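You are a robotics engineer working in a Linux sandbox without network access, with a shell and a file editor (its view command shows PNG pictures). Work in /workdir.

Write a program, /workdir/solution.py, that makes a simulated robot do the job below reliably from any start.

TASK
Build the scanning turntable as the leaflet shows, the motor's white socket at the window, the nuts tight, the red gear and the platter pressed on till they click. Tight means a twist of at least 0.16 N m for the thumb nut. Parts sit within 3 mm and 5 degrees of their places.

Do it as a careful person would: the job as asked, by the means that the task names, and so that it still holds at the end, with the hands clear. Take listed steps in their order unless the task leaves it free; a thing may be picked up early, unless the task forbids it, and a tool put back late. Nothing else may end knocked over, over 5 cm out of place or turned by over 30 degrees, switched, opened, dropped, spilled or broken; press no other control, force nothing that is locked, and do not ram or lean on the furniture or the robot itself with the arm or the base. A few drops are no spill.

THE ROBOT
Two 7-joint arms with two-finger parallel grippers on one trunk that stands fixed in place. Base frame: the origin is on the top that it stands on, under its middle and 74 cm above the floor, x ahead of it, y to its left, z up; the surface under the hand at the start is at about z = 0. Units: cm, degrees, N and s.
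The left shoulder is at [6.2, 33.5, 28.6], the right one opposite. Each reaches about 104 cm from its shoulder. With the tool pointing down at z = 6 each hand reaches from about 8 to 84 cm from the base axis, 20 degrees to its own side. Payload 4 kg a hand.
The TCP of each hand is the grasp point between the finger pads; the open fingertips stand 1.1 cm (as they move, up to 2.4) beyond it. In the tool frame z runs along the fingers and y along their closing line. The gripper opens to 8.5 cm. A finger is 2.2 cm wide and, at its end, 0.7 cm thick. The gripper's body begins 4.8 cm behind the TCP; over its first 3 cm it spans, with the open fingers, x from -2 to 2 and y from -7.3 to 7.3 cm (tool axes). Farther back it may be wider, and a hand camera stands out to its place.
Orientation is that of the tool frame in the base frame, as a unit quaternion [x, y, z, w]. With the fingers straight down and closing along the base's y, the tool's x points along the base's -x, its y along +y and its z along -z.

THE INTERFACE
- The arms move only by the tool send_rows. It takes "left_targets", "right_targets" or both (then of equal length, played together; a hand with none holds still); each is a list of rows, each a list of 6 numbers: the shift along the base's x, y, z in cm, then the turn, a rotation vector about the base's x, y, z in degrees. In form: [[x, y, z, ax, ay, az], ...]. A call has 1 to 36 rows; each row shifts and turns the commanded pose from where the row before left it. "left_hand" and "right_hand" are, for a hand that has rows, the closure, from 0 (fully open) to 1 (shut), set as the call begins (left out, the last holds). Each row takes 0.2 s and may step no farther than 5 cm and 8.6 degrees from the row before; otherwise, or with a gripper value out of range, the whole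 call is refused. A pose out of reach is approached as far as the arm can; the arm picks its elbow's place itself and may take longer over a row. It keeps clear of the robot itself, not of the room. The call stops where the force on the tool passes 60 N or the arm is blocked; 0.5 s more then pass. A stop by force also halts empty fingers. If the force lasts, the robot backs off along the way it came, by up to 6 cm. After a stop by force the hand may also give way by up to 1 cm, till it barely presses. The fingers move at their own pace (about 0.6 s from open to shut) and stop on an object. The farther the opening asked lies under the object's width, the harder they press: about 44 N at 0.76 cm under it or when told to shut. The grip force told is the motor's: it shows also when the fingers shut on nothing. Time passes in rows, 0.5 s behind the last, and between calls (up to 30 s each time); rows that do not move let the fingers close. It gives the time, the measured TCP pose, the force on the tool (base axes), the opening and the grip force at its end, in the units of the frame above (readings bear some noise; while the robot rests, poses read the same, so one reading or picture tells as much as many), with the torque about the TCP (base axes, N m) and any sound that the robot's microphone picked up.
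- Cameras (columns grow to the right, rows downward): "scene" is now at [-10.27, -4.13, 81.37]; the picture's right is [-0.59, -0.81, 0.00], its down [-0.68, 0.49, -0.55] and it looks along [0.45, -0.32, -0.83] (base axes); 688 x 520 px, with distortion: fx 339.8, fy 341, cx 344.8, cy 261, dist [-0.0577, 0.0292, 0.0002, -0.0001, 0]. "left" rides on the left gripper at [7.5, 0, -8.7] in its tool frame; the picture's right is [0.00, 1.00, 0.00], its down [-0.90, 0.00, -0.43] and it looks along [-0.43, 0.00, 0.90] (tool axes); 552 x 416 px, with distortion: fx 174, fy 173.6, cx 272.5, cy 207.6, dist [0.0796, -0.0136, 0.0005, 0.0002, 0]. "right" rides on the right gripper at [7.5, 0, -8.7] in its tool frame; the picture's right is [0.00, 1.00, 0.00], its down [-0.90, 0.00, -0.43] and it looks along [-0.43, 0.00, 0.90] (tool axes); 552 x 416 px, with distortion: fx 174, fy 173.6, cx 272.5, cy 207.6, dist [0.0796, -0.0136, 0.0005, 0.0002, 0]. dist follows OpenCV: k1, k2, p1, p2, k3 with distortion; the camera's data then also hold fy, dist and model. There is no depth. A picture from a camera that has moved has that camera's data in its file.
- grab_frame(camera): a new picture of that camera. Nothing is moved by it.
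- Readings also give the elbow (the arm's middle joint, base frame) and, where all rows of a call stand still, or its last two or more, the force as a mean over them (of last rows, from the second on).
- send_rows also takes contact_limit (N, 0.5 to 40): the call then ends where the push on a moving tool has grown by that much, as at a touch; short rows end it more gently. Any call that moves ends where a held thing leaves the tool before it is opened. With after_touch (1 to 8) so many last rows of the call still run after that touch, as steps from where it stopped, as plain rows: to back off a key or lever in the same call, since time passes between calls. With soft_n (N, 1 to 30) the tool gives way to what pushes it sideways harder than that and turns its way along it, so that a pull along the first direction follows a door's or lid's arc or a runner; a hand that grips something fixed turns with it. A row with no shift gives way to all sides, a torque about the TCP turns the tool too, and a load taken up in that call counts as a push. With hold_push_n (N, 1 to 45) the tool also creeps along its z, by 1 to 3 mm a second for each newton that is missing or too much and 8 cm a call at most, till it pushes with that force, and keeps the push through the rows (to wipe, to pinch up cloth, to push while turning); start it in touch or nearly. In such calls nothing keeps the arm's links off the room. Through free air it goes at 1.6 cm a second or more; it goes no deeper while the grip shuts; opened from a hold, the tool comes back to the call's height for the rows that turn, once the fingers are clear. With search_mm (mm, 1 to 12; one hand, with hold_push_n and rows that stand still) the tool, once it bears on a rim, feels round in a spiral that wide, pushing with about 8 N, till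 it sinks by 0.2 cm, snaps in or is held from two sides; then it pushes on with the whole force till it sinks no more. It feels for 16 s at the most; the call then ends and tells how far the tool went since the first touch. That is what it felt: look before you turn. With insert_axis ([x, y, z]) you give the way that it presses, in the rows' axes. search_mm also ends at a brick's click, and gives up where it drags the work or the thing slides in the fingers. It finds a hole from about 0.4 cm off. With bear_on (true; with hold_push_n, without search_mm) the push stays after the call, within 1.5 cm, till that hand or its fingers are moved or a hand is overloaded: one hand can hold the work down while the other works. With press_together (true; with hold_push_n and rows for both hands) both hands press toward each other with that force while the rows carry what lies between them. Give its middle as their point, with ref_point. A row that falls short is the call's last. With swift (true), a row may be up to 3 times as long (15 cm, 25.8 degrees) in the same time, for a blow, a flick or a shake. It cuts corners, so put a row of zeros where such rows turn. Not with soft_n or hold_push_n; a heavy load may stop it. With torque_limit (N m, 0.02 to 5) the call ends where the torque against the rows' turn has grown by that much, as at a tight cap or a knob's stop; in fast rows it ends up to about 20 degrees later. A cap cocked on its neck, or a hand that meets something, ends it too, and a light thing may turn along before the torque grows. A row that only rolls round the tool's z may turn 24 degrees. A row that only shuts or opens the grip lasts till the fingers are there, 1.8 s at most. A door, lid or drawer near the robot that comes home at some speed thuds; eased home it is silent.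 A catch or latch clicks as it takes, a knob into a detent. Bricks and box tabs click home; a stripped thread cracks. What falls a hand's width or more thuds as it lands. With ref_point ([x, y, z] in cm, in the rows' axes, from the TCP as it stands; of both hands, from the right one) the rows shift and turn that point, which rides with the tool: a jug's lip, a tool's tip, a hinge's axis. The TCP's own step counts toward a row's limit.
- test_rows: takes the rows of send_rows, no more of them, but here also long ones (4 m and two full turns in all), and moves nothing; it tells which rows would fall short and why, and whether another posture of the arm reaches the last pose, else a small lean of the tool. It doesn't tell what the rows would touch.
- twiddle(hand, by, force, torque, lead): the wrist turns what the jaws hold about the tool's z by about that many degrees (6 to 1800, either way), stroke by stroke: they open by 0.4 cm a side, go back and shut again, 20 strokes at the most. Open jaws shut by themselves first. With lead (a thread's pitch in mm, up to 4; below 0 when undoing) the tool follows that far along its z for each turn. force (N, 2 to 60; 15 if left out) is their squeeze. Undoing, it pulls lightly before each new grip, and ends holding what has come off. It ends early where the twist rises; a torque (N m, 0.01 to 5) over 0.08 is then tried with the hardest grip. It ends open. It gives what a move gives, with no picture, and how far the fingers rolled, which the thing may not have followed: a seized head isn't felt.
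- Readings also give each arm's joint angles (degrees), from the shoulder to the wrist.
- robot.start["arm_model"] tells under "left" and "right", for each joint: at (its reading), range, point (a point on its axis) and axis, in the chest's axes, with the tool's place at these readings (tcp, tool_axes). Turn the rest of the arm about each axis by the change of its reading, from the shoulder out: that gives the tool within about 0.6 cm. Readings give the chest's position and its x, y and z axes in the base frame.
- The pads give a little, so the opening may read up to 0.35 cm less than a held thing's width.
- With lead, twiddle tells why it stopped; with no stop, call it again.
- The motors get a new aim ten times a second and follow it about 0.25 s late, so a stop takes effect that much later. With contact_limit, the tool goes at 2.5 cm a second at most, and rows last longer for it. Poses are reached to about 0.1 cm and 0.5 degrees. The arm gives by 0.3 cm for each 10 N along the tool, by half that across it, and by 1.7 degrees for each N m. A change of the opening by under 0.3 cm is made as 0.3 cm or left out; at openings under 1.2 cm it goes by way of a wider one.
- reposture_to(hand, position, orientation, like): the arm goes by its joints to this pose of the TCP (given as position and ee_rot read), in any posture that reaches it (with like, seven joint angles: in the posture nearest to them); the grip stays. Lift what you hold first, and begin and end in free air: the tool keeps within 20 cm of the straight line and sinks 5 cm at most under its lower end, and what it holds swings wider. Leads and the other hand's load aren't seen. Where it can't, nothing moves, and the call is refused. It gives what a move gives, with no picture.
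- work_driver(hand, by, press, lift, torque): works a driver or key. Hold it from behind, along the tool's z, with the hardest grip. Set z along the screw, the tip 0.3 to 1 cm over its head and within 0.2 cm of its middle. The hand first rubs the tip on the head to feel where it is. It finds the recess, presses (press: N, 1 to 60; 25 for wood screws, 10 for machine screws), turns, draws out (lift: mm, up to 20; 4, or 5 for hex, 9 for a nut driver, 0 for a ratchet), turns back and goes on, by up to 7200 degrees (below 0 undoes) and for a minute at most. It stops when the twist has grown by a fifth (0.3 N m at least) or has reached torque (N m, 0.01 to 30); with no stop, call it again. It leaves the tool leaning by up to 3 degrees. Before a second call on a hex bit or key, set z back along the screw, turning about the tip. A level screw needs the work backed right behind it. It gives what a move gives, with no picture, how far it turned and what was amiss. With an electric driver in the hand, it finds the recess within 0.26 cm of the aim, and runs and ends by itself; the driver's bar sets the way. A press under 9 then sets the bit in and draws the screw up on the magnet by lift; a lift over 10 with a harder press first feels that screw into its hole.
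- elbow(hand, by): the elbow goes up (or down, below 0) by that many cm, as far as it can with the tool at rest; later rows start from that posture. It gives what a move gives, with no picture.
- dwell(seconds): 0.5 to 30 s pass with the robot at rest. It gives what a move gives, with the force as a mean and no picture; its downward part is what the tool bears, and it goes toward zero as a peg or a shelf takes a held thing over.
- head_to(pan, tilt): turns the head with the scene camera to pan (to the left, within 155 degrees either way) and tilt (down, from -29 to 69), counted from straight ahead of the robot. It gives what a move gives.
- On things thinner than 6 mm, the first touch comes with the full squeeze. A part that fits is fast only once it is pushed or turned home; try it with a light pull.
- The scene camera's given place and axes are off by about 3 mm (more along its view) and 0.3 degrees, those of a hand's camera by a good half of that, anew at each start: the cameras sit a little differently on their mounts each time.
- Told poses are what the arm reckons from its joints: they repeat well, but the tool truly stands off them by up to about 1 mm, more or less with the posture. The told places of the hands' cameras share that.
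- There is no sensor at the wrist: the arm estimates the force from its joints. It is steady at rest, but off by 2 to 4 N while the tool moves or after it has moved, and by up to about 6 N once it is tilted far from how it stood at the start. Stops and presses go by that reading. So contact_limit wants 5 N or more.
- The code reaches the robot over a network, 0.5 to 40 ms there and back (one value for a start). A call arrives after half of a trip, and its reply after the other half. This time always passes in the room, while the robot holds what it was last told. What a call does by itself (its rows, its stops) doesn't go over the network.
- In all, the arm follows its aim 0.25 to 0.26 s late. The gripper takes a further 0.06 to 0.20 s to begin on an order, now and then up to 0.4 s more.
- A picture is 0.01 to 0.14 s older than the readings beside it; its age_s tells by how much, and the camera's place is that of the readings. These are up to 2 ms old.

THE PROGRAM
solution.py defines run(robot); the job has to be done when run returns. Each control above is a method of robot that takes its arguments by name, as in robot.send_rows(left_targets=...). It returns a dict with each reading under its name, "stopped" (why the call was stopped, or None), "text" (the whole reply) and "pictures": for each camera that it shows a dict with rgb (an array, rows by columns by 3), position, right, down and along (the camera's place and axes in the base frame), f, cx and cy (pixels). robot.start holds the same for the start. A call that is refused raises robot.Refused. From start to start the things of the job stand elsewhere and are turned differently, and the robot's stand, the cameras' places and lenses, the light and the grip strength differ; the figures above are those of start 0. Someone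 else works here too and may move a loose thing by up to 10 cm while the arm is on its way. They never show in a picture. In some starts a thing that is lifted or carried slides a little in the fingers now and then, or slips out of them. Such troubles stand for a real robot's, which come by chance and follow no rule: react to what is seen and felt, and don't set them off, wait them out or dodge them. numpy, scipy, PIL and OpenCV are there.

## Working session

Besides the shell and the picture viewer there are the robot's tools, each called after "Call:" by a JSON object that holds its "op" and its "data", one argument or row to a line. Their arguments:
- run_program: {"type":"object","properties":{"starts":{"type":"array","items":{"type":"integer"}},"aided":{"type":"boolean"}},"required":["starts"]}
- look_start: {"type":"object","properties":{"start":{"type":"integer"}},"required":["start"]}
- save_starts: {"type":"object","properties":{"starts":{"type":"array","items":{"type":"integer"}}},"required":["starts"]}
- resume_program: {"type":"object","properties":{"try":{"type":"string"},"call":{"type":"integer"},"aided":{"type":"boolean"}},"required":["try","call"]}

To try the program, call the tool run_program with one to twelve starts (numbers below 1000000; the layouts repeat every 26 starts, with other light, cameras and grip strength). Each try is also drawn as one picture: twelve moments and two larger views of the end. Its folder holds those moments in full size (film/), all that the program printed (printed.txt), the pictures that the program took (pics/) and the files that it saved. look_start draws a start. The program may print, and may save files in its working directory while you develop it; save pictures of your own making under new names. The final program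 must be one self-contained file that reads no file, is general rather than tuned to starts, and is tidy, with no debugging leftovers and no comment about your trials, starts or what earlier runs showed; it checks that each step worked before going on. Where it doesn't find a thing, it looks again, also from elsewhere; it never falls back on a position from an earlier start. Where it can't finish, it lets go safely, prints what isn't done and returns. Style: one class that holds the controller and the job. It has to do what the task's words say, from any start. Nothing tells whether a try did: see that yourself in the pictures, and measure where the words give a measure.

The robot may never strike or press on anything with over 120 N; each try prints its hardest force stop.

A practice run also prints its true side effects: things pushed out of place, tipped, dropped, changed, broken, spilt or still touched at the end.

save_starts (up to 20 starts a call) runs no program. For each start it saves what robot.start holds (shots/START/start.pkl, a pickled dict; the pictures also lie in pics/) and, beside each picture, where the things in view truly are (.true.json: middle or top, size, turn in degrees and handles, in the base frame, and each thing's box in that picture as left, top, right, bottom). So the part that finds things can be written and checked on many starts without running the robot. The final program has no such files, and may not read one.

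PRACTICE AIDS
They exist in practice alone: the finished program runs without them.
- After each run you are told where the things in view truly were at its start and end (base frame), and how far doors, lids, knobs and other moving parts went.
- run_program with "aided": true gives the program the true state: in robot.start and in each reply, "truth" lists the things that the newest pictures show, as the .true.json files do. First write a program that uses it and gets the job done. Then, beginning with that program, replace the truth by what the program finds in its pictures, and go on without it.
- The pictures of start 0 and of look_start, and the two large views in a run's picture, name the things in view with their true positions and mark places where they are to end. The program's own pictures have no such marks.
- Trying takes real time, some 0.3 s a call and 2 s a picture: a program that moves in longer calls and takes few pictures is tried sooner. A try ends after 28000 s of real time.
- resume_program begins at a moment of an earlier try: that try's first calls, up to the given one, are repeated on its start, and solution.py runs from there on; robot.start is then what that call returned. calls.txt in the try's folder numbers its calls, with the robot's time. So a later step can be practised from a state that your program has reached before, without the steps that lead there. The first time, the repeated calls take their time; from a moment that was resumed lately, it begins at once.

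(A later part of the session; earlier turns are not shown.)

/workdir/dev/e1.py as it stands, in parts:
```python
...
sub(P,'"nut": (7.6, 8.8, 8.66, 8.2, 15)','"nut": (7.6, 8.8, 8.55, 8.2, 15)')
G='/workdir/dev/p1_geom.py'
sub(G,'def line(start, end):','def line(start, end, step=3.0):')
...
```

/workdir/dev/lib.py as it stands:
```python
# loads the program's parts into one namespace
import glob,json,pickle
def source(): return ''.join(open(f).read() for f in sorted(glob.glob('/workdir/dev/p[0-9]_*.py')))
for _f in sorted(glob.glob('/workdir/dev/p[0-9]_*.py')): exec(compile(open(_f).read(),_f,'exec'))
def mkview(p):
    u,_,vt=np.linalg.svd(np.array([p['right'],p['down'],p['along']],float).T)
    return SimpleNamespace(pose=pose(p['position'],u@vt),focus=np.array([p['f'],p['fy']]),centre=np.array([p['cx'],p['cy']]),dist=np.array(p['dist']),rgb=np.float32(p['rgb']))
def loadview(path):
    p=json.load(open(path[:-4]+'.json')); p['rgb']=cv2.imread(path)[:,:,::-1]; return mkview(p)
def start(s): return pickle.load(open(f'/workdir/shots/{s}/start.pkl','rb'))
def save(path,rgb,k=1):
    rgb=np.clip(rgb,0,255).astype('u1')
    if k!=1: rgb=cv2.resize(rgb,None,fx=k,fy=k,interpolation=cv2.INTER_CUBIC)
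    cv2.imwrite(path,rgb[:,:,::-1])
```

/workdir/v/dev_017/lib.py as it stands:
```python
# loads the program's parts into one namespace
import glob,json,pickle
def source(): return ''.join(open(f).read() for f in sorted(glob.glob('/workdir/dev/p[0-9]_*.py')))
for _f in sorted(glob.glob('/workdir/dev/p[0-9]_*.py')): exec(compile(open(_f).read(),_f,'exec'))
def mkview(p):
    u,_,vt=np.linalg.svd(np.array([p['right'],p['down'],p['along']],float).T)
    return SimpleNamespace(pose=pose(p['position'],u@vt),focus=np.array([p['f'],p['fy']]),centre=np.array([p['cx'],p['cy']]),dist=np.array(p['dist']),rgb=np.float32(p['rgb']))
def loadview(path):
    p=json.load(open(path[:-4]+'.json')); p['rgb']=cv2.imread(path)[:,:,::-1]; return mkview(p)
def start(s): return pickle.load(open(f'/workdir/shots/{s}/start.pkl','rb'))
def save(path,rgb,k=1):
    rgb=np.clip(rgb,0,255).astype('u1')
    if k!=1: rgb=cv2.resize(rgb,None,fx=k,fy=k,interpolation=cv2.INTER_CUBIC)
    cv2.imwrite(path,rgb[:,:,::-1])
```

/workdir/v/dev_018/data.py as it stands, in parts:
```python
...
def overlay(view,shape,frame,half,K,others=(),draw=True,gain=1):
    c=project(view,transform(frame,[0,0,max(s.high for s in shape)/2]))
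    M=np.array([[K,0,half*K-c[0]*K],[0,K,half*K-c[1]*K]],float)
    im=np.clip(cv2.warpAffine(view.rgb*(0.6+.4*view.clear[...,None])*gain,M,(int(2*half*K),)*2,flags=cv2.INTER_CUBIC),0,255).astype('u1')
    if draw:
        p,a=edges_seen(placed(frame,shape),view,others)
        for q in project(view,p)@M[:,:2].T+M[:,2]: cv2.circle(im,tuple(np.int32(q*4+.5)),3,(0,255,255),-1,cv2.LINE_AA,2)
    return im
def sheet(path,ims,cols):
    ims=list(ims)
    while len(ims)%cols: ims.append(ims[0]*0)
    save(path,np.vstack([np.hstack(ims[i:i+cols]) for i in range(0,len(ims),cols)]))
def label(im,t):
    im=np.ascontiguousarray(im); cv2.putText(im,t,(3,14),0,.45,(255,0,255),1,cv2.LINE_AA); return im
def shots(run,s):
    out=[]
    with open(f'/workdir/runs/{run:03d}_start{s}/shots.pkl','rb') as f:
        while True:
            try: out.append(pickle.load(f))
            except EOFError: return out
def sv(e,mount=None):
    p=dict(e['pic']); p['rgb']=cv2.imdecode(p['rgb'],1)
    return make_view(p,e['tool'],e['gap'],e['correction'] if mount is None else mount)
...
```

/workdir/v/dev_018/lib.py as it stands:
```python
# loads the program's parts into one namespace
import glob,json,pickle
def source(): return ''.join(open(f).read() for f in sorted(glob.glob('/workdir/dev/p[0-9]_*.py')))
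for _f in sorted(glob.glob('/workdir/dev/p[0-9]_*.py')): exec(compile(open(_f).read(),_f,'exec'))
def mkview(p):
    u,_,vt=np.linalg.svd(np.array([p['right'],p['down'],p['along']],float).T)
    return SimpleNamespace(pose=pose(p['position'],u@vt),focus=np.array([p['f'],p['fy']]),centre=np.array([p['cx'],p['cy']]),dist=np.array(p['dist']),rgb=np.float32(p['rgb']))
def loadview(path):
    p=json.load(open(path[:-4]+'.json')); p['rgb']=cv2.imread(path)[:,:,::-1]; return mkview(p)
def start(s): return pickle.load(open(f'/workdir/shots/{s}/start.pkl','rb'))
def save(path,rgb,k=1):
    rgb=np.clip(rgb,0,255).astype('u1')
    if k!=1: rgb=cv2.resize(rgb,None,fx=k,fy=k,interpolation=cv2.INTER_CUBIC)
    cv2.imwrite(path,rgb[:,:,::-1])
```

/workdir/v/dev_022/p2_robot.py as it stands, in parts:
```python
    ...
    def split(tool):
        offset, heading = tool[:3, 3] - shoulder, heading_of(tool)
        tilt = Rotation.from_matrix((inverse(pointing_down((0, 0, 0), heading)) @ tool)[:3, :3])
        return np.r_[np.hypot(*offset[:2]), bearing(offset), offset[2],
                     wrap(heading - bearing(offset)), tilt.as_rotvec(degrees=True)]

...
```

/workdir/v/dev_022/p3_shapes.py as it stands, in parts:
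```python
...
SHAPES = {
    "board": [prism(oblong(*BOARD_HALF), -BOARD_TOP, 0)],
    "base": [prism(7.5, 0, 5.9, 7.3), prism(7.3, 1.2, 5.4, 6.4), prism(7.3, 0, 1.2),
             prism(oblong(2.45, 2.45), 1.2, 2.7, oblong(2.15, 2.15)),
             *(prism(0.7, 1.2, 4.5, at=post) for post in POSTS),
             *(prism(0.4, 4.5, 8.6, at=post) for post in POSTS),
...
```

```bash
cd /workdir/dev; cat p6_plan.py; cat devrun.py; grep -n "def line" -A12 p2_robot.py
```

```text
# ---------------------------------------------------------------- holding and seating parts

ANY_WAY = range(0, 180, 15)

# Each kind's width between the pads; the fingertips' height over its foot; the directions, in its own
# frame, that the pads' faces may run in; and how far from its axis they pinch, along and across these.
GRIPS = {
    "motor": (4.2, 2.7, (90,), (0.9, 0)),
    "sun": (1.6, 1.85, ANY_WAY, (0, 0)),
    "spacer": (1.4, 0.3, ANY_WAY, (0, 0)),
    "bearing": (2.2, 0.2, ANY_WAY, (0, 0)),
    "planet": (4.9, 0.25, range(0, 180, 20), (0, 0)),
    "ring": (1.4, 0.2, range(0, 360, 15), (0, 6.4)),
    "bridge": (4.2, 0.65, POST_ANGLES, (0.7, 0)),
    "nut": (2.4, 0.25, ANY_WAY, (0, 0)),
    "platter": (2.2, 3.1, ANY_WAY, (0, 0)),
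}

# In the leaflet's order, as heights of a kind's foot over the base's: where it sits in the end, where
# it may first meet something, below which it has surely entered, and where the hand lets go of it.
# Last, the step by which it may be turned on its seat.
SEATS = {kind: SimpleNamespace(home=home, meets=meets, entered=entered, release=release, step=step)
         for kind, (home, meets, entered, release, step) in {
    "motor": (1.2, 2.7, 2.15, 1.2, 360),
    "sun": (5.2, 7.4, 6.7, 5.3, 15),
    "spacer": (4.5, 8.8, 8.0, 5.4, 15),
    "bearing": (5.5, 8.8, 8.55, 5.5, 15),
    "planet": (5.5, 6.7, 5.85, 5.5, 20),
    "ring": (5.4, 6.7, 6.05, 5.9, 7.5),
    "bridge": (6.2, 8.8, 7.0, 6.2, 120),
    "nut": (7.6, 8.8, 8.55, 8.2, 15),
    "platter": (6.8, 7.9, 7.3, 6.9, 15),
}.items()}

FASTENED = ("sun", "bearing", "nut", "platter")
THREAD_PITCH, THREAD_RUN = 0.125, 0.72
TIGHT = 0.28  # N m as the arm reads it, which leaves room for the reading's error
ATTEMPTS = 7

# What stands round the board, in its frame: the leaflet on its stand, and the screen behind that.
FURNITURE = [*placed(shift(0, 15, -BOARD_TOP) @ turn(x=-29), [prism(oblong(25, 8), -9, 32, at=(0, 8, 0))]),
             prism(oblong(90, 20), -2, 90, at=(0, 72, 0))]
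ARM_FOOT = [prism(6.5, 0, 34)]
PEG = [prism(0.45, 0, 1.9)]


def holds(kind, lean, slide, sink=0.0):
    """Tool poses, in a part's frame, that grip it: with a lean, slid along the pads, and lower than usual."""
    width, tips, angles, pinch = GRIPS[kind]
    lift = shift(x=slide, z=tips - sink + PAD_HALF * abs(np.sin(np.radians(lean))))
    return np.array([turn(z=angle) @ shift(*pinch) @ turn(z=flip) @ lift @ pointing_down((0, 0, 0), 0, lean)
                     @ shift(z=-fingertip(width)) for angle in angles for flip in (0, 180)])


def awkward_holds(kind, best_lean):
    """The values for holds() at which the pads still lie well on a part, the best first."""
    ways, top = [], TEETH[kind][2] if kind == "ring" else HEIGHTS[kind]
    for lean, slide, sink in product(range(-60, 61, 6), (0, -0.35, 0.35, -0.7, 0.7), (0, -0.25, 0.1, 0.4, 0.7)):
        slope = np.tan(np.radians(max(abs(lean), 0.1)))
        from_corner = PAD_HALF * np.cos(np.radians(lean)) + slide * np.copysign(1, lean)
        bite = top - max(GRIPS[kind][1] - sink + max(from_corner * slope, -from_corner / slope), 0)
        if bite > 0.25:
            cost = abs(abs(lean) - best_lean) / 50 + 0.4 * abs(slide) + 1.5 * abs(sink) - min(bite, 0.7)
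            ways.append((cost, lean, slide, sink))
    return [way[1:] for way in sorted(ways)]


def clearance(tools, points, obstacles):
    """For each tool pose, how far these points, which ride with the tool, stay from the obstacles."""
    tools = np.asarray(tools)
    return distance(obstacles, points @ tools[:, :3, :3].transpose(0, 2, 1) + tools[:, None, :3, 3]).min(1)


def planet_phase(post, sun):
    """The turn, in the base's frame, at which a planet on a post meshes with a sun that is turned so."""
    return POST_ANGLES[post] + 170 + (POST_ANGLES[post] - sun) * 12 / 18


def ring_phase(planets):
    """The turn at which the ring meshes best with planets that are turned so."""
    angles = np.array(POST_ANGLES)
    return np.angle(np.exp(1j * np.radians(48 * angles - 180 - 18 * (angles - planets))).sum(), deg=True) / 48
# development wrapper: logs notes, snapshots and states
import sys,time; sys.path.insert(0,'/workdir/dev')
from lib import *
import traceback
NAMES={'base':'turntable base','motor':'turntable motor','spacer':'nylon spacer','bearing':'planet bearing','planet':'planet gear','ring':'ring gear','bridge':'gear bridge','sun':'sun gear','nut':'thumb nut','platter':'platter'}
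def fmt(v):
    if isinstance(v,np.ndarray) and v.shape==(4,4): return f"[{v[0,3]:.2f} {v[1,3]:.2f} {v[2,3]:.2f} yaw{bearing(v[:3,0]):.1f} tilt{tilt_of(v):.0f}]"
    if isinstance(v,(np.ndarray,list,tuple)): return '['+' '.join(f'{x:.2f}' for x in v)+']'
    if isinstance(v,(float,np.floating)): return f'{v:.2f}'
    return str(v)
class Dev(TurntableBuilder):
    STOP=None
    def __init__(s,robot):
        super().__init__(robot); s.n=0; s.calls=0; s.f=open('notes.txt','w'); s.truth=None
    def true(s,kind,frame):
        c=centre_of(kind,frame); ts=[t for t in s.truth or [] if NAMES[kind] in t['name']]
        if not ts: return None
        t=min(ts,key=lambda t:np.linalg.norm(t['centre']-c)); return f"d{fmt(t['centre']-c)}tilt{t['tilt']}yaw{t['yaw']}"
    def note(s,tag,**k):
        if tag in('held','lowered','searched','pushed') and s.truth and tag=='held': k['true']=s.true(s.held.kind,s.in_hand().frame)
        if tag=='on seat' and s.truth: k['true']=s.true(k['kind'],s.base@s.seat)
        if tag=='inspect' and s.truth: k['true']=s.true(k['kind'],k['frame'])
        s.f.write(f"{s.state['time']:.0f} c{s.calls} #{s.n-1} {tag} "+' '.join(f'{a}={fmt(b)}' for a,b in k.items())+'\n'); s.f.flush()
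    def dump(s): return {k:v for k,v in vars(s).items() if k in('board','wood','base','correction','loose','mounted','held','fixtures','sought','seat','lens','room','clicked','ceiling')}
    def snapshot(s):
        p,tool,gap=super().snapshot(); s.truth=s.state.get('truth')
        q=dict(p); q['rgb']=cv2.imencode('.png',np.uint8(p['rgb']))[1]
        who=[f.name for f in traceback.extract_stack()[-6:-1]]; s.n+=1
        with open('shots.pkl','ab') as f: pickle.dump(dict(pic=q,tool=tool,gap=gap,truth=s.truth,time=s.state['time'],who=who,call=s.calls,joints=s.reading('joint angles'),**s.dump()),f)
        return p,tool,gap
    def call(s,control,**o):
        s.calls+=1; s.state.pop('heard',None); t0=s.state['time']; j=s.reading('joint angles')
        try: return super().call(control,**o)
        finally:
            st=s.state['stopped']
            if (st and 'contact_limit' not in o and 'search_mm' not in o and control!='twiddle') or s.state.get('heard'): s.note('EVENT',control=control,stopped=st,heard=s.state.get('heard'),tool=s.tool(),force=s.reading('contact_force'))
            if control in('elbow','reposture_to'): s.note(control,dt=s.state['time']-t0,q3=(j[2],s.reading('joint angles')[2]))
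    def travel(s,target,gap):
        ok=super().travel(target,gap)
        if not ok: s.note('SHORT',target=target,tool=s.tool(),joints=s.reading('joint angles'),text=s.state['text'][-300:].replace('\n','|'))
        return ok
    def survey(s,**k):
        try: super().survey(**k)
        finally: s.note('survey',found=' '.join(f"{p.kind[:3]}{p.score:.1f}/{p.colour:.1f}" for p in s.loose if hasattr(p,'colour')),corr=difference(np.eye(4),s.correction),base=s.base)
    def mount(s,kind,post):
        if s.STOP==kind: raise RuntimeError('dev stop')
        s.note('=== '+kind,post=post,cpu=time.process_time())
        with open('states.pkl','ab') as f: pickle.dump(dict(step=(kind,post),call=s.calls,**s.dump()),f)
        super().mount(kind,post)
def run(robot,stop=None):
    d=Dev(robot); d.STOP=stop
    try: d.run()
    except Exception: d.note('CRASH',tb=traceback.format_exc()); raise
    d.note('end')
def start_number():
    import os,re
    m=re.search(r'start(\d+)',os.getcwd()); return int(m.group(1)) if m else -1
def reach_test(robot):
    d=Dev(robot); d.get_ready(); sh=d.shoulders['right']; out={}
    d.go(pointing_down(sh+polar(48,10,-12),10))
    for r in (35,45,55,65):
        for roll in range(-150,181,30):
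            for lean in (-54,-42,-30,42,54):
                T=at_height(pointing_down(sh+polar(r,10),10+roll,lean),4); over=d.raised(T)
                way=[d.tool()]+sweep(sh,d.tool(),over)+line(over,T)
                if len(way)>37: way=way[::2]+[way[-1]]
                try: x=robot.test_rows(right_targets=[difference(a,b).tolist() for a,b in zip(way,way[1:])])
                except robot.Refused as e: x={'text':'REFUSED '+str(e)}
                out[r,roll,lean]=(x,bool(arm_reaches(sh,T)),bool(arm_reaches(sh,over)),len(way)-1)
    pickle.dump(out,open('reach.pkl','wb'))
class RingTest(Dev):
    trial=0
    def rock(s,amp,period,circ,rate):
        H=np.r_[np.arange(6.85,6.0,-rate),np.arange(6.0,5.29,-.07)]; n=np.arange(len(H)); z=ramp(H,5.5,6.1)
        s.follow([s.tool_at(h,shift(*c)@turn(z=y)) for h,c,y in zip(H,polar(circ*z,75*n),amp*z*np.sin(n*2*np.pi/period))],contact_limit=8)
    def sink(s):
        while s.held.kind=='ring' and s.trial<18:
            t=s.trial; s.trial+=1; rng=np.random.default_rng(start_number()*100+t//3)
            mag=(0.,.1,.2)[t//3%3]; yaw=rng.uniform(-3.75,3.75) if t>=9 else 0; seat=s.seat
            s.seat=seat@shift(*polar(mag,rng.uniform(0,360)))@turn(z=yaw)
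            s.slide(s.tool_at(7.3),contact_limit=8); s.settle(s.tool_at(6.95))
            s.rock(*((3.5,8,.1,.035),(3.5,8,0,.035),(5,12,.16,.02))[t%3])
            s.note('TRIAL',strat=t%3,mag=mag,yaw=yaw,foot=s.foot_height(),force=s.reading('contact_force'),stop=bool(s.state['stopped']))
            s.seat=seat; s.slide(shift(z=1.5)@s.tool()); s.hover(None)
        super().sink()
    def mount(s,kind,post):
        if kind!='nut': super().mount(kind,post)
class NutTest(Dev):
    def mount(s,kind,post):
        if kind!='nut': return
        s.note('=== nut')
        if s.base is None: s.survey()
        for attempt in range(3):
            try:
                s.rise()
                if attempt: (s.put_away() if s.held else s.survey())
                nuts=[p for p in s.loose if p.kind=='nut' and not hasattr(p,'done')]
                part=max(nuts,key=lambda p:tilt_of(p.frame)); rest=[p for p in s.loose if p.kind=='nut' and p is not part]
                if tilt_of(part.frame)<8: return
                for p in rest: p.frame=p.frame@turn(x=0); 
                s.PREFER=part
                for _ in range(4):
                    s.inspect(part)
                    if s.grip_for_seat(part,part.frame,post) is not None and tilt_of(part.frame)<8: break
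                    part=s.lay_anew(part,post)
                return
            except RuntimeError as e: s.note('TROUBLE',what=str(e))
def run_as(cls,robot):
    d=cls(robot)
    try: d.run()
    except Exception: d.note('CRASH',tb=traceback.format_exc()); raise
    d.note('end')
def states(run,start):
    out=[]
    with open(f'/workdir/runs/{run:03d}_start{start}/states.pkl','rb') as f:
        while True:
            try: out.append(pickle.load(f))
            except EOFError: return out
def resumed(cls,robot,run,start,step):
    d=cls(robot); st=next(x for x in states(run,start) if x['step']==step)
    for k,v in st.items():
        if k not in('step','call'): setattr(d,'fixtures' if k=='pegs' else k,v)
    d.calls=st['call']; return d
class Ring2(Dev):
    def rec(s,tag):
        s.snapshot(); T={t['name']:t for t in s.truth}; r=T.get('ring gear'); b=T.get('turntable base')
        top=r['foot_top_z'][1]; ok=top<8.95
        s.line+=f" | {tag} f{s.foot_height():.2f} z{r['foot_top_z'][0]:.1f}-{top:.1f} t{r['tilt']} F{fmt(s.F).replace('0 ',' ')}"+(f" e{fmt((r['centre']-np.array(b['centre']))[:2]).replace('0 ',' ')}" if b and tag=='A' else '')
        return ok
    def circle(s,r,amp,force,n=24):
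        h=s.foot_height(); k=np.arange(1,n+1); z=np.minimum(1,np.minimum(k,n-k)/2)
        s.follow([s.tool_at(h,shift(*c)@turn(z=y)) for c,y in zip(polar(r*z,60*k),amp*z*np.sin(k*2*np.pi/8))],hold_push_n=force); s.F=s.reading('contact_force')
    def trial(s,t):
        rng=np.random.default_rng(t); s.hover(None); seat=s.seat
        mag=(0,0,.15)[t%3]; yaw=(0,3.75,0)[t%3]; s.seat=seat@shift(*polar(mag,rng.uniform(0,360)))@turn(z=yaw)
        g=wrap(bearing((inverse(s.base)@s.tool_at(6))[:3,3])-90,120)
        s.line=f"T{t} mag{mag} yaw{yaw} grip{g:.0f}"
        s.slide(s.tool_at(7.3),contact_limit=8); s.settle(s.tool_at(6.95))
        s.slide(s.tool_at(5.35),contact_limit=6); s.F=s.reading('contact_force'); ok=s.rec('A')
        for tag,a in (('B',(.1,0,6)),('C',(.18,1.5,6)),('D',(.12,4,6)),('E',(.22,4,10))):
            if not ok: s.circle(*a); ok=s.rec(tag)
        s.note(s.line+(' OK' if ok else ' FAIL')); s.seat=seat; s.slide(shift(z=1.8)@s.tool(),contact_limit=8)
    def go_on(s,n):
        for t in range(n):
            try:
                if not s.held: s.fetch('ring',None)
                s.trial(t)
            except RuntimeError as e:
                s.note('TROUBLE',what=str(e)); s.rise()
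                if s.held: s.put_away()
                else: s.survey()
class Ring3(Dev):
    def ringtruth(s,tag):
        s.snapshot(); r={t['name']:t for t in s.truth}.get('ring gear'); s.note(tag,z=r['foot_top_z'],tilt=r['tilt'])
    def let_go(s):
        if s.held.kind=='ring': s.ringtruth('before release')
        return super().let_go()
    def grip_for_seat(s,part,frame,post):
        for lean in (s.lean,-s.lean):
            o=holds('ring',lean,-.02*lean)
            for i in s.rank(frame@o,(1.4,2.8),s.obstacles(frame,part))[:8]:
                if s.best_seat('ring',None,o[i]) is not None: s.note('lean',lean=lean); return o[i]
        return super().grip_for_seat(part,frame,post)
    def go_on(s,n):
        for t in range(n):
            s.lean=(12,18,0)[t%3]
            s.mount('ring',None); s.ringtruth('MOUNTED')
            if t==n-1: break
            part=s.mounted.pop(('ring',None)); part=SimpleNamespace(kind='ring',frame=s.base@part.frame)
            new=GRIPS['ring']; GRIPS['ring']=(0.4,1.25,range(0,360,15),(0,6.92))
            try:
                o=holds('ring',0,0); s.take(part,o[s.rank(part.frame@o,(.4,1.8),s.obstacles(part.frame))[0]]); s.slide(shift(z=2)@s.tool(),contact_limit=10); s.rise()
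                h=s.in_hand(); h.frame=shift(*polar(18,t*100))@h.frame
                s.lay_down(next(iter(s.free_spots(h,np.eye(4),inverse(s.held.frame)))))
            except RuntimeError as e:
                s.note('TROUBLE out',what=str(e)); s.rise()
                if s.held: s.put_away()
                s.survey()
            finally: GRIPS['ring']=new
class Ring4(Dev):
    def rec(s,tag):
        s.snapshot(); r={t['name']:t for t in s.truth}['ring gear']; lo,top=r['foot_top_z']; ok=top-lo<2.55 and lo<7.25
        s.line+=f" | {tag} f{s.foot_height():.2f} z{lo:.1f}-{top:.1f}"; return ok
    def variant(s,name,dip=0.):
        k=np.arange(1,25); z=ramp(np.minimum(k,24-k),0,2)
        r,a,dip,per,yper={'A':(.1,3,0,6,8),'B':(.25,4,0,12,8),'C':(.25,4,2.5,12,8),'D':(0,7,0,6,12),'E':(.3,0,2.5,8,8)}[name]
        sign=np.sign(s.held.frame[1,3]); s.follow([s.tool_at(5.8,shift(*c)@turn(z=y))@shift(z=2)@turn(x=sign*dip*w)@shift(z=-2) for c,y,w in zip(polar(r*z,360/per*k),a*z*np.sin(k*2*np.pi/yper),z)])
    def trial(s,t):
        rng=np.random.default_rng(t); s.hover(None); seat=s.seat
        mag=(0,.15,.1)[t%3] if t else 0; yaw=(0,0,2.)[t%3]*rng.choice([-1,1]); s.seat=seat@shift(*polar(mag,rng.uniform(0,360)))@turn(z=yaw)
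        s.line=f"T{t} mag{mag} yaw{yaw}"; s.sink(); s.seat=seat; ok=s.rec('sunk')
        for a in ((.1,2,6),(.14,4,8),(.22,4,10),(.22,5,10)):
            if s.foot_height()>6.05: s.rock(s.foot_height(),*a[:2],hold_push_n=a[2]); ok=s.rec('push')
        if not ok:
            for name in s.orders[s.stuck%len(s.orders)]:
                if not ok: s.variant(name); ok=s.rec(name)
            s.stuck+=1
        s.note(s.line+(' OK' if ok else ' FAIL')); s.slide(shift(z=1.8)@s.tool(),contact_limit=8)
    def go_on(s,n,orders):
        s.stuck=0; s.orders=orders
        for t in range(n):
            try:
                if not s.held: s.fetch('ring',None)
                s.trial(t)
            except RuntimeError as e:
                s.note('TROUBLE',what=str(e)); s.rise()
                if s.held: s.put_away()
                else: s.survey()
67:def line(start, end):
68-    """Poses, a row apart, that lead straight from one pose to another."""
69-    change = difference(start, end)
70-    count = max(1, int(np.ceil(max(np.linalg.norm(change[:3]) / 3.0, np.linalg.norm(change[3:]) / 8.0))))
71-    return [nudged(start, change * (index + 1) / count) for index in range(count)]
72-
73-
74-def sweep(shoulder, start, end):
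75-    """Tool poses, a row apart, that lead round the shoulder from one pose to another."""
76-    def split(tool):
77-        offset, heading = tool[:3, 3] - shoulder, heading_of(tool)
78-        tilt = Rotation.from_matrix((inverse(pointing_down((0, 0, 0), heading)) @ tool)[:3, :3])
79-        return np.r_[np.hypot(*offset[:2]), bearing(offset), offset[2],
```

```bash
cd /workdir/dev; python - <<'E'
s=open('e1.py').read().split('\n')
s=[l for l in s if '8.66' not in l]
s='\n'.join(s).replace("G='/workdir/dev/p1_geom.py'","G='/workdir/dev/p2_robot.py'")
open('e1.py','w').write(s)
E
python e1.py && grep -n "def gauge" p7_job.py && timeout 200 python mock.py 3 | tail -5
```

```text
518:    def gauge(self):
layout 3
    planet relay way=[-30.00 0.35 0.00] pick=[79.09 -27.33 3.71 yaw-0.3 tilt172] put=[69.93 -29.38 3.89 yaw0.0 tilt150]
    nut relay way=[-54.00 0.35 0.00] pick=[44.88 -36.79 2.84 yaw-90.5 tilt144] put=[49.65 -32.52 3.79 yaw30.0 tilt126]
The turntable is built.
   pl12 pl8 ri12 nu36 272s cpu9
```

Call:
{"op": "resume_program", "data": {
  "try": "022_start140",
  "call": 477,
  "aided": true
}}

```text
start 140: the program ran to its end; ended at 1077 s after 350 calls; force stops 0; side effects: tt ring is still touched; picture: runs/023_start140/film.png
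truly, at the start (base frame, cm): turntable base middle [45.4, -13.1, 5.6], turned 9.0 degrees; turntable motor middle [34.5, -29.1, 4.3], turned -166.0 degrees; nylon spacer middle [57.5, -29.1, 2.1], turned 0.0 degrees; planet bearing middle [62.8, -29.1, 2.4], turned 0.0 degrees; planet gear middle [71.9, -31.9, 1.8], turned 88.0 degrees; nylon spacer middle [57.5, -24.3, 2.1], turned 0.0 degrees; planet bearing middle [62.8, -24.3, 2.4], turned 0.0 degrees; planet gear middle [77.6, -22.1, 1.8], turned -141.0 degrees; nylon spacer middle [57.5, -19.5, 2.1], turned 0.0 degrees; planet bearing middle [62.8, -19.5, 2.4], turned 0.0 degrees; planet gear middle [77.8, -11.7, 1.8], turned -1.0 degrees; ring gear middle [19.3, -25.9, 2.3], turned 0.0 degrees; gear bridge middle [60.0, -11.0, 1.9], turned 0.0 degrees; sun gear middle [33.2, -22.6, 2.6], turned 0.0 degrees; thumb nut middle [37.8, -35.7, 0.7], turned -131.0 degrees; thumb nut middle [45.0, -30.1, 1.9], turned 0.0 degrees
truly, at the end (base frame, cm): turntable base middle [43.8, -13.1, 5.6], turned 3.0 degrees; turntable motor middle [43.7, -13.3, 5.5], turned 3.0 degrees; nylon spacer middle [47.1, -14.7, 6.2], turned -26.0 degrees; planet bearing middle [47.1, -14.7, 7.0], turned -26.0 degrees; planet gear middle [40.7, -15.1, 7.3], turned 133.0 degrees; nylon spacer middle [40.7, -15.1, 6.2], turned 2.0 degrees; planet bearing middle [40.6, -15.1, 7.1], turned 2.0 degrees; planet gear middle [47.1, -14.7, 7.3], turned -10.0 degrees; nylon spacer middle [43.5, -9.4, 6.2], turned -104.0 degrees; planet bearing middle [43.6, -9.3, 7.0], turned -105.0 degrees; planet gear middle [43.6, -9.4, 7.3], turned 69.0 degrees; ring gear middle [43.8, -13.0, 10.1], turned 36.0 degrees; gear bridge middle [60.0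, -11.0, 1.9], turned 0.0 degrees; sun gear middle [43.7, -13.0, 7.8], turned -9.0 degrees; thumb nut middle [47.5, -37.1, 0.7], turned -127.0 degrees; thumb nut middle [45.0, -30.1, 1.9], turned 0.0 degrees
```

```bash
cd /workdir; grep -E " T[0-9]+ mag|TROUBLE|CRASH" runs/023_start140/notes.txt | cut -c1-260
```

```text
625 c510 #6 T0 mag0 yaw0 | sunk f5.99 z7.0-9.5 OK 
656 c532 #12 T1 mag0.15 yaw0 | sunk f6.09 z6.8-9.8 | push f5.88 z6.4-10.0 | A f5.74 z6.4-9.8 | B f5.63 z6.6-9.1 OK 
695 c556 #19 T2 mag0.1 yaw2.0 | sunk f6.33 z7.5-9.9 | push f5.76 z6.7-10.0 | B f5.71 z6.7-9.9 | D f5.77 z6.8-9.9 | C f5.56 z6.7-9.2 OK 
710 c572 #22 T3 mag0 yaw0 | sunk f5.97 z7.2-9.5 OK 
735 c592 #27 T4 mag0.15 yaw0 | sunk f6.06 z7.2-9.6 | push f5.64 z6.9-9.5 | C f5.62 z6.7-9.2 OK 
752 c608 #30 T5 mag0.1 yaw2.0 | sunk f5.94 z7.1-9.4 OK 
773 c626 #34 T6 mag0 yaw0 | sunk f5.88 z6.5-9.3 | E f5.73 z6.6-9.1 OK 
810 c650 #41 T7 mag0.15 yaw0 | sunk f6.71 z7.6-10.1 | push f6.26 z7.1-9.6 | push f6.09 z7.0-9.7 | push f5.72 z6.6-9.3 | D f5.73 z6.6-9.1 OK 
842 c672 #47 T8 mag0.1 yaw2.0 | sunk f6.43 z7.6-9.7 | push f5.73 z6.7-9.3 | A f5.73 z6.6-9.2 | B f5.71 z6.6-9.0 OK 
859 c688 #50 T9 mag0 yaw0 | sunk f5.78 z6.8-9.2 OK 
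885 c706 #55 T10 mag0.15 yaw0 | sunk f5.93 z6.8-9.5 | B f5.65 z6.7-9.3 | D f5.80 z6.8-9.2 OK 
924 c730 #62 T11 mag0.1 yaw-2.0 | sunk f6.07 z6.9-9.8 | push f5.67 z6.6-9.6 | C f5.70 z6.6-9.7 | B f5.72 z6.7-9.3 | D f5.74 z6.7-9.2 OK 
952 c750 #67 T12 mag0 yaw0 | sunk f5.83 z6.8-9.4 | E f5.83 z6.8-9.4 | C f5.77 z6.8-9.3 OK 
990 c774 #74 T13 mag0.15 yaw0 | sunk f6.21 z7.1-9.9 | push f5.68 z6.5-9.6 | D f5.66 z6.6-9.3 | B f5.70 z6.6-9.4 | C f5.76 z6.8-9.3 OK 
1038 c802 #83 T14 mag0.1 yaw-2.0 | sunk f6.10 z7.2-10.0 | push f5.41 z6.5-9.9 | A f5.51 z6.4-9.9 | B f5.78 z6.5-10.2 | D f5.76 z6.5-10.0 | C f5.85 z6.7-10.2 | E f5.79 z6.7-10.0 FAIL 
1075 c826 #90 T15 mag0 yaw0 | sunk f5.81 z6.5-10.1 | B f5.84 z6.5-10.3 | D f5.77 z6.6-10.1 | C f5.82 z6.6-10.1 | E f5.75 z6.7-9.9 FAIL 
```

```bash
cd /workdir; grep -n -E "^TEETH|^HEIGHTS|^BOARD_TOP|\"ring\":" -A1 dev/p[2-5]*.py | cut -c1-220; sed -n '/=== ring/,/=== bridge/p' runs/022_start140/notes.txt | grep -E "lowered|rocked|on seat|TROUBLE|held|grip" | cut -c1-200
```

```text
dev/p3_shapes.py:124:    "ring": [prism(7.1, 0, 2.1, 6.75), prism(6.75, 0, 1.2, 6.35), prism(6.35, 0, 1.1, 5.75, crisp=False)],
dev/p3_shapes.py-125-    "bridge": [prism(2.1, 0.5, 1.3, 1.15), *(prism(0.6, 0, 0.5, at=post) for post in POSTS),
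--
dev/p5_find.py:10:    "ring": (((-9, -0.3), (-9, -0.4), (-9, 9)), (6.0, 7.1, 1.5), 0.55),
dev/p5_find.py-11-    "bridge": (((-9, -0.27), (-0.05, 9), (-9, 9)), (1.2, 2.1, 1.3), 0.65),
--
dev/p5_find.py:25:HEIGHTS = {kind: points[:, 2].max() for kind, points in RIM_POINTS.items()}
dev/p5_find.py-26-
--
dev/p5_find.py:182:TEETH = {"sun": (12, 1.45, 1.1, (1, -0.7, -0.7)), "planet": (18, 2.15, 1.05, (0.4, 0.6, -1.2)),
dev/p5_find.py:183:         "ring": (48, 6.05, 1.05, (-1.2, 0, 1))}
dev/p5_find.py-184-
609 c494 #110 grip kind=ring gap=1.36 off=[0.02 -0.00 0.01]
613 c497 #111 held kind=ring score=0.77 slid=0.01 moved=[-0.04 0.08 0.00 0.32 -0.59 -0.08] true=d[0.02 -0.02 -0.12]tilt0yaw43.0
615 c500 #112 held kind=ring score=0.76 slid=0.01 moved=[0.02 0.01 0.00 0.03 0.40 0.01] true=d[-0.07 0.04 -0.04]tilt1yaw43.0
623 c508 #112 lowered kind=ring foot=5.94 off=[0.14 -0.02] force=[0.40 -2.90 0.80]
628 c509 #112 rocked foot=5.81 force=[2.70 -0.30 0.60]
636 c516 #114 on seat kind=ring score=0.73 colour=0.80 off=[0.05 -0.00 0.49 0.97 0.20 -0.00] true=d[0.09 -0.03 0.45]tilt3yaw43.0
636 c516 #114 TROUBLE what=the ring is not seen at its place
643 c520 #116 on seat kind=ring score=0.84 colour=0.81 off=[0.08 -0.03 0.45 -0.46 -1.77 -0.00] true=d[0.09 -0.03 0.45]tilt3yaw43.0
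653 c527 #117 grip kind=ring gap=1.36 off=[-0.01 0.02 0.01]
656 c530 #118 held kind=ring score=0.80 slid=0.01 moved=[0.05 0.01 0.00 -0.07 0.46 0.13] true=d[0.04 -0.05 -0.08]tilt2yaw43.0
658 c533 #119 held kind=ring score=0.75 slid=-0.09 moved=[-0.01 -0.03 0.00 0.11 -0.01 -0.02] true=d[0.01 -0.01 0.03]tilt1yaw43.0
666 c541 #119 lowered kind=ring foot=5.90 off=[0.11 -0.06] force=[-0.50 -0.90 0.90]
671 c542 #119 rocked foot=5.77 force=[2.30 -0.80 -0.30]
677 c549 #121 on seat kind=ring score=0.87 colour=0.80 off=[0.10 0.02 0.43 0.05 -2.57 0.00] true=d[0.01 0.07 0.35]tilt3yaw42.0
677 c549 #121 TROUBLE what=the ring is not seen at its place
684 c553 #123 on seat kind=ring score=0.88 colour=0.79 off=[0.12 0.02 0.44 0.09 -2.67 -0.00] true=d[0.00 0.07 0.35]tilt3yaw42.0
698 c562 #124 grip kind=ring gap=1.36 off=[-0.09 -0.06 -0.00]
701 c565 #125 held kind=ring score=0.59 slid=-0.15 moved=[0.06 0.05 0.00 0.04 0.08 -0.17] true=d[0.07 -0.12 0.00]tilt2yaw43.0
704 c568 #126 held kind=ring score=0.76 slid=-0.16 moved=[-0.01 0.03 0.00 -0.14 0.86 0.03] true=d[0.00 0.02 -0.07]tilt1yaw43.0
713 c576 #126 lowered kind=ring foot=6.24 off=[0.06 0.01] force=[0.70 0.30 -2.40]
719 c577 #126 rocked foot=5.84 force=[-0.10 0.00 6.10]
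724 c578 #126 rocked foot=5.78 force=[0.80 2.20 2.60]
732 c585 #128 on seat kind=ring score=0.85 colour=0.80 off=[0.07 -0.04 0.41 0.05 -2.23 -0.00] true=d[0.02 -0.06 0.35]tilt3yaw44.0
732 c585 #128 TROUBLE what=the ring is not seen at its place
738 c589 #130 on seat kind=ring score=0.89 colour=0.80 off=[0.08 -0.03 0.42 -0.09 -2.35 -0.00] true=d[0.02 -0.04 0.35]tilt3yaw44.0
751 c598 #131 grip kind=ring gap=1.36 off=[0.03 -0.03 0.05]
753 c601 #132 held kind=ring score=0.82 slid=-0.01 moved=[-0.05 -0.03 0.00 -0.12 0.25 -0.14] true=d[-0.07 0.03 -0.02]tilt1yaw43.0
756 c604 #133 held kind=ring score=0.80 slid=-0.10 moved=[0.04 -0.00 0.00 0.32 0.12 0.10] true=d[0.07 0.08 -0.02]tilt1yaw43.0
765 c612 #133 lowered kind=ring foot=6.01 off=[0.07 -0.08] force=[1.80 -0.80 0.60]
770 c613 #133 rocked foot=5.71 force=[0.90 -2.60 1.40]
777 c620 #135 on seat kind=ring score=0.88 colour=0.79 off=[0.09 -0.01 0.40 -0.10 -2.24 0.00] true=d[0.03 -0.05 0.35]tilt3yaw42.0
777 c620 #135 TROUBLE what=the ring is not seen at its place
783 c624 #137 on seat kind=ring score=0.86 colour=0.80 off=[0.08 -0.02 0.41 0.07 -2.41 0.00] true=d[0.02 -0.04 0.35]tilt3yaw42.0
796 c633 #138 grip kind=ring gap=1.36 off=[-0.00 -0.05 -0.02]
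798 c636 #139 held kind=ring score=0.68 slid=-0.14 moved=[-0.03 0.08 -0.00 0.27 0.01 0.08] true=d[-0.08 0.06 -0.06]tilt1yaw43.0
800 c639 #140 held kind=ring score=0.73 slid=-0.15 moved=[0.01 0.02 -0.00 0.05 0.23 -0.03] true=d[0.04 0.09 -0.00]tilt2yaw42.0
808 c647 #140 lowered kind=ring foot=5.91 off=[0.13 -0.03] force=[-1.30 -0.10 1.30]
814 c648 #140 rocked foot=5.82 force=[2.80 -0.20 2.00]
821 c655 #142 on seat kind=ring score=0.88 colour=0.79 off=[0.09 -0.02 0.41 0.05 -2.56 -0.00] true=d[0.03 -0.06 0.35]tilt3yaw43.0
821 c655 #142 TROUBLE what=the ring is not seen at its place
828 c659 #144 on seat kind=ring score=0.89 colour=0.80 off=[0.09 -0.03 0.40 -0.07 -2.30 -0.00] true=d[0.05 -0.06 0.35]tilt3yaw43.0
840 c668 #145 grip kind=ring gap=1.36 off=[-0.00 0.04 -0.05]
842 c671 #146 held kind=ring score=0.79 slid=0.27 moved=[0.02 0.03 0.27 -0.16 -0.67 -0.03] true=d[-0.03 -0.02 -0.27]tilt1yaw36.0
845 c674 #147 held kind=ring score=0.81 slid=-0.04 moved=[-0.04 0.03 0.00 -0.18 -0.06 0.11] true=d[0.01 -0.08 0.06]tilt0yaw36.0
853 c682 #147 lowered kind=ring foot=5.73 off=[-0.01 -0.01] force=[-0.60 2.50 -2.00]
858 c683 #147 rocked foot=5.75 force=[-0.30 1.30 -1.20]
865 c690 #149 on seat kind=ring score=0.86 colour=0.90 off=[-0.03 0.02 -0.00 -0.12 0.03 0.00] true=d[-0.04 0.03 0.05]tilt0yaw36.0
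```

```bash
cd /workdir/dev; cat data.py | head -60; sed -n '/#74 T13/,$p' ../runs/023_start140/notes.txt | cut -c1-200 | head -40
```

```text
from lib import *
STARTS=[29,34,47,32,38,44,46,45]
def data(s,run='015'):
    d=pickle.load(open(f'/workdir/runs/{run}_start{s}/log.pkl','rb'))
    files=[f for f in sorted(glob.glob(f'/workdir/runs/{run}_start{s}/pics/*_right.png')) if '/000_' not in f]
    assert len(files)==len(d['log'])
    for f,e in zip(files,d['log']): e['file']=f
    return d
def picture(path):
    p=json.load(open(path[:-4]+'.json')); p['rgb']=cv2.imread(path)[:,:,::-1]; return p
def view_of(e,mount=np.eye(4)): return make_view(picture(e['file']),e['tool'],e['gap'],mount)
KIND={'turntable base':'base','turntable motor':'motor','nylon spacer':'spacer','planet bearing':'bearing','planet gear':'planet','ring gear':'ring','gear bridge':'bridge','sun gear':'sun','thumb nut':'nut','platter':'platter','turntable platter':'platter'}
def true_pose(t):
    k=KIND[t['name']]; T=shift(*t['centre'][:2],t['foot_top_z'][0])@turn(z=t['yaw'])
    if k=='motor': T=T@shift(y=.3)
    if k=='bridge': T=T@shift(y=-.94)
    return T
def overlay(view,shape,frame,half,K,others=(),draw=True,gain=1):
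    c=project(view,transform(frame,[0,0,max(s.high for s in shape)/2]))
    M=np.array([[K,0,half*K-c[0]*K],[0,K,half*K-c[1]*K]],float)
    im=np.clip(cv2.warpAffine(view.rgb*(0.6+.4*view.clear[...,None])*gain,M,(int(2*half*K),)*2,flags=cv2.INTER_CUBIC),0,255).astype('u1')
    if draw:
        p,a=edges_seen(placed(frame,shape),view,others)
        for q in project(view,p)@M[:,:2].T+M[:,2]: cv2.circle(im,tuple(np.int32(q*4+.5)),3,(0,255,255),-1,cv2.LINE_AA,2)
    return im
def sheet(path,ims,cols):
    ims=list(ims)
    while len(ims)%cols: ims.append(ims[0]*0)
    save(path,np.vstack([np.hstack(ims[i:i+cols]) for i in range(0,len(ims),cols)]))
def label(im,t):
    im=np.ascontiguousarray(im); cv2.putText(im,t,(3,14),0,.45,(255,0,255),1,cv2.LINE_AA); return im
def shots(run,s):
    out=[]
    with open(f'/workdir/runs/{run:03d}_start{s}/shots.pkl','rb') as f:
        while True:
            try: out.append(pickle.load(f))
            except EOFError: return out
def sv(e,mount=None):
    p=dict(e['pic']); p['rgb']=cv2.imdecode(p['rgb'],1)
    return make_view(p,e['tool'],e['gap'],e['correction'] if mount is None else mount)
np.set_printoptions(linewidth=200,suppress=True)
990 c774 #74 T13 mag0.15 yaw0 | sunk f6.21 z7.1-9.9 | push f5.68 z6.5-9.6 | D f5.66 z6.6-9.3 | B f5.70 z6.6-9.4 | C f5.76 z6.8-9.3 OK 
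993 c778 #75 held kind=ring score=0.79 slid=0.03 moved=[0.09 -0.02 -0.03 0.16 -0.37 0.08] true=d[0.00 0.10 -0.03]tilt1yaw36.0
993 c778 #75 base score=0.56 moved=[-0.10 -0.01 0.42]
993 c778 #75 teeth kind=sun clear=0.99 turn=0.39
993 c778 #75 teeth kind=planet clear=0.00 turn=0.00
993 c778 #75 teeth kind=planet clear=0.82 turn=-0.37
993 c778 #75 teeth kind=planet clear=0.95 turn=0.04
996 c781 #76 held kind=ring score=0.62 slid=0.61 moved=[-0.02 -0.00 0.62 0.09 0.46 -0.04] true=d[-0.02 0.02 -0.45]tilt3yaw36.0
996 c781 #76 base score=0.43 moved=[-0.01 -0.01 0.26]
1010 c791 #77 rocked foot=5.41 force=[-3.30 0.00 7.60]
1038 c802 #83 T14 mag0.1 yaw-2.0 | sunk f6.10 z7.2-10.0 | push f5.41 z6.5-9.9 | A f5.51 z6.4-9.9 | B f5.78 z6.5-10.2 | D f5.76 z6.5-10.0 | C f5.85 z6.7-10.2 | E f5.79 z6.7-10.0 FAIL 
1041 c806 #84 held kind=ring score=0.57 slid=-0.27 moved=[0.19 0.05 -0.07 0.13 0.34 0.00] true=d[-0.00 0.16 0.31]tilt4yaw36.0
1041 c806 #84 base score=0.56 moved=[-0.10 0.20 -0.06]
1041 c806 #84 teeth kind=sun clear=1.00 turn=-0.77
1041 c806 #84 teeth kind=planet clear=0.00 turn=0.00
1041 c806 #84 teeth kind=planet clear=0.87 turn=2.10
1041 c806 #84 teeth kind=planet clear=0.96 turn=-1.62
1044 c809 #85 held kind=ring score=0.54 slid=0.16 moved=[0.03 -0.03 -0.01 0.07 0.41 -0.01] true=d[-0.11 0.05 0.27]tilt4yaw36.0
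1044 c809 #85 base score=0.47 moved=[-0.02 -0.02 0.09]
1075 c826 #90 T15 mag0 yaw0 | sunk f5.81 z6.5-10.1 | B f5.84 z6.5-10.3 | D f5.77 z6.6-10.1 | C f5.82 z6.6-10.1 | E f5.75 z6.7-9.9 FAIL 
```

```bash
cd /workdir/dev; sed -n 108,135p p3_shapes.py | cut -c1-200; cat > t30.py <<'E'
from data import *
S=shots(22,140); ims=[]
for i in (113,114,115,116):
    e=S[i]; v=sv(e); ims.append(label(overlay(v,SHAPES['ring'],e['base']@e['seat'],130,2.6,draw=False,gain=1.2),str(i)))
sheet('/workdir/tmp.png',ims,2)
E
python t30.py
```

```text
POST_ANGLES, POST_CIRCLE = (90, 210, 330), 3.75
POSTS = polar(POST_CIRCLE, POST_ANGLES)

SHAPES = {
    "board": [prism(oblong(*BOARD_HALF), -BOARD_TOP, 0)],
    "base": [prism(7.5, 0, 5.9, 7.3), prism(7.3, 1.2, 5.4, 6.4), prism(7.3, 0, 1.2),
             prism(oblong(2.45, 2.45), 1.2, 2.7, oblong(2.15, 2.15)),
             *(prism(0.7, 1.2, 4.5, at=post) for post in POSTS),
             *(prism(0.4, 4.5, 8.6, at=post) for post in POSTS),
             *(prism(0.3, 8.6, 8.8, at=post) for post in POSTS)],
    "motor": [prism(oblong(2.11, 2.11, 2.71), 0, 3.8), prism(1.1, 3.8, 4.0), prism(0.25, 4.0, 6.2),
              *(prism(0.2, 3.8, 3.83, at=screw) for screw in polar(2.19, (45, 135, 225, 315)))],
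    "sun": [prism(1.75, 0, 1.3, crisp=False), prism(1.0, 1.3, 1.7, crisp=False), *bored(0.8, 1.6, 2.7, 0.25)],
    "spacer": bored(0.7, 0, 1.0, 0.42),
    "bearing": [prism(1.1, 0, 0.7, 0.92), prism(0.92, 0.03, 0.67, 0.6), prism(0.6, 0, 0.7, 0.41)],
    "planet": [prism(2.5, 0, 1.1, 1.94, crisp=False), prism(1.94, 0, 0.7, 1.1), prism(1.94, 0.7, 1.2, 0.76)],
    "ring": [prism(7.1, 0, 2.1, 6.75), prism(6.75, 0, 1.2, 6.35), prism(6.35, 0, 1.1, 5.75, crisp=False)],
    "bridge": [prism(2.1, 0.5, 1.3, 1.15), *(prism(0.6, 0, 0.5, at=post) for post in POSTS),
               *(solid for post in POSTS for solid in placed(shift(*post), bored(1.0, 0.5, 1.3, 0.43))),
               *(solid for angle in POST_ANGLES
                 for solid in placed(turn(z=angle) @ shift(x=2.45), [prism(oblong(0.7, 0.55), 0.5, 1.3)]))],
    "nut": [*bored(1.2, 0.42, 1.4, 0.4), *bored(0.7, 0, 0.7, 0.4)],
    "platter": [prism(6.75, 0, 2.8), prism(1.1, 2.8, 4.6)],
}
```

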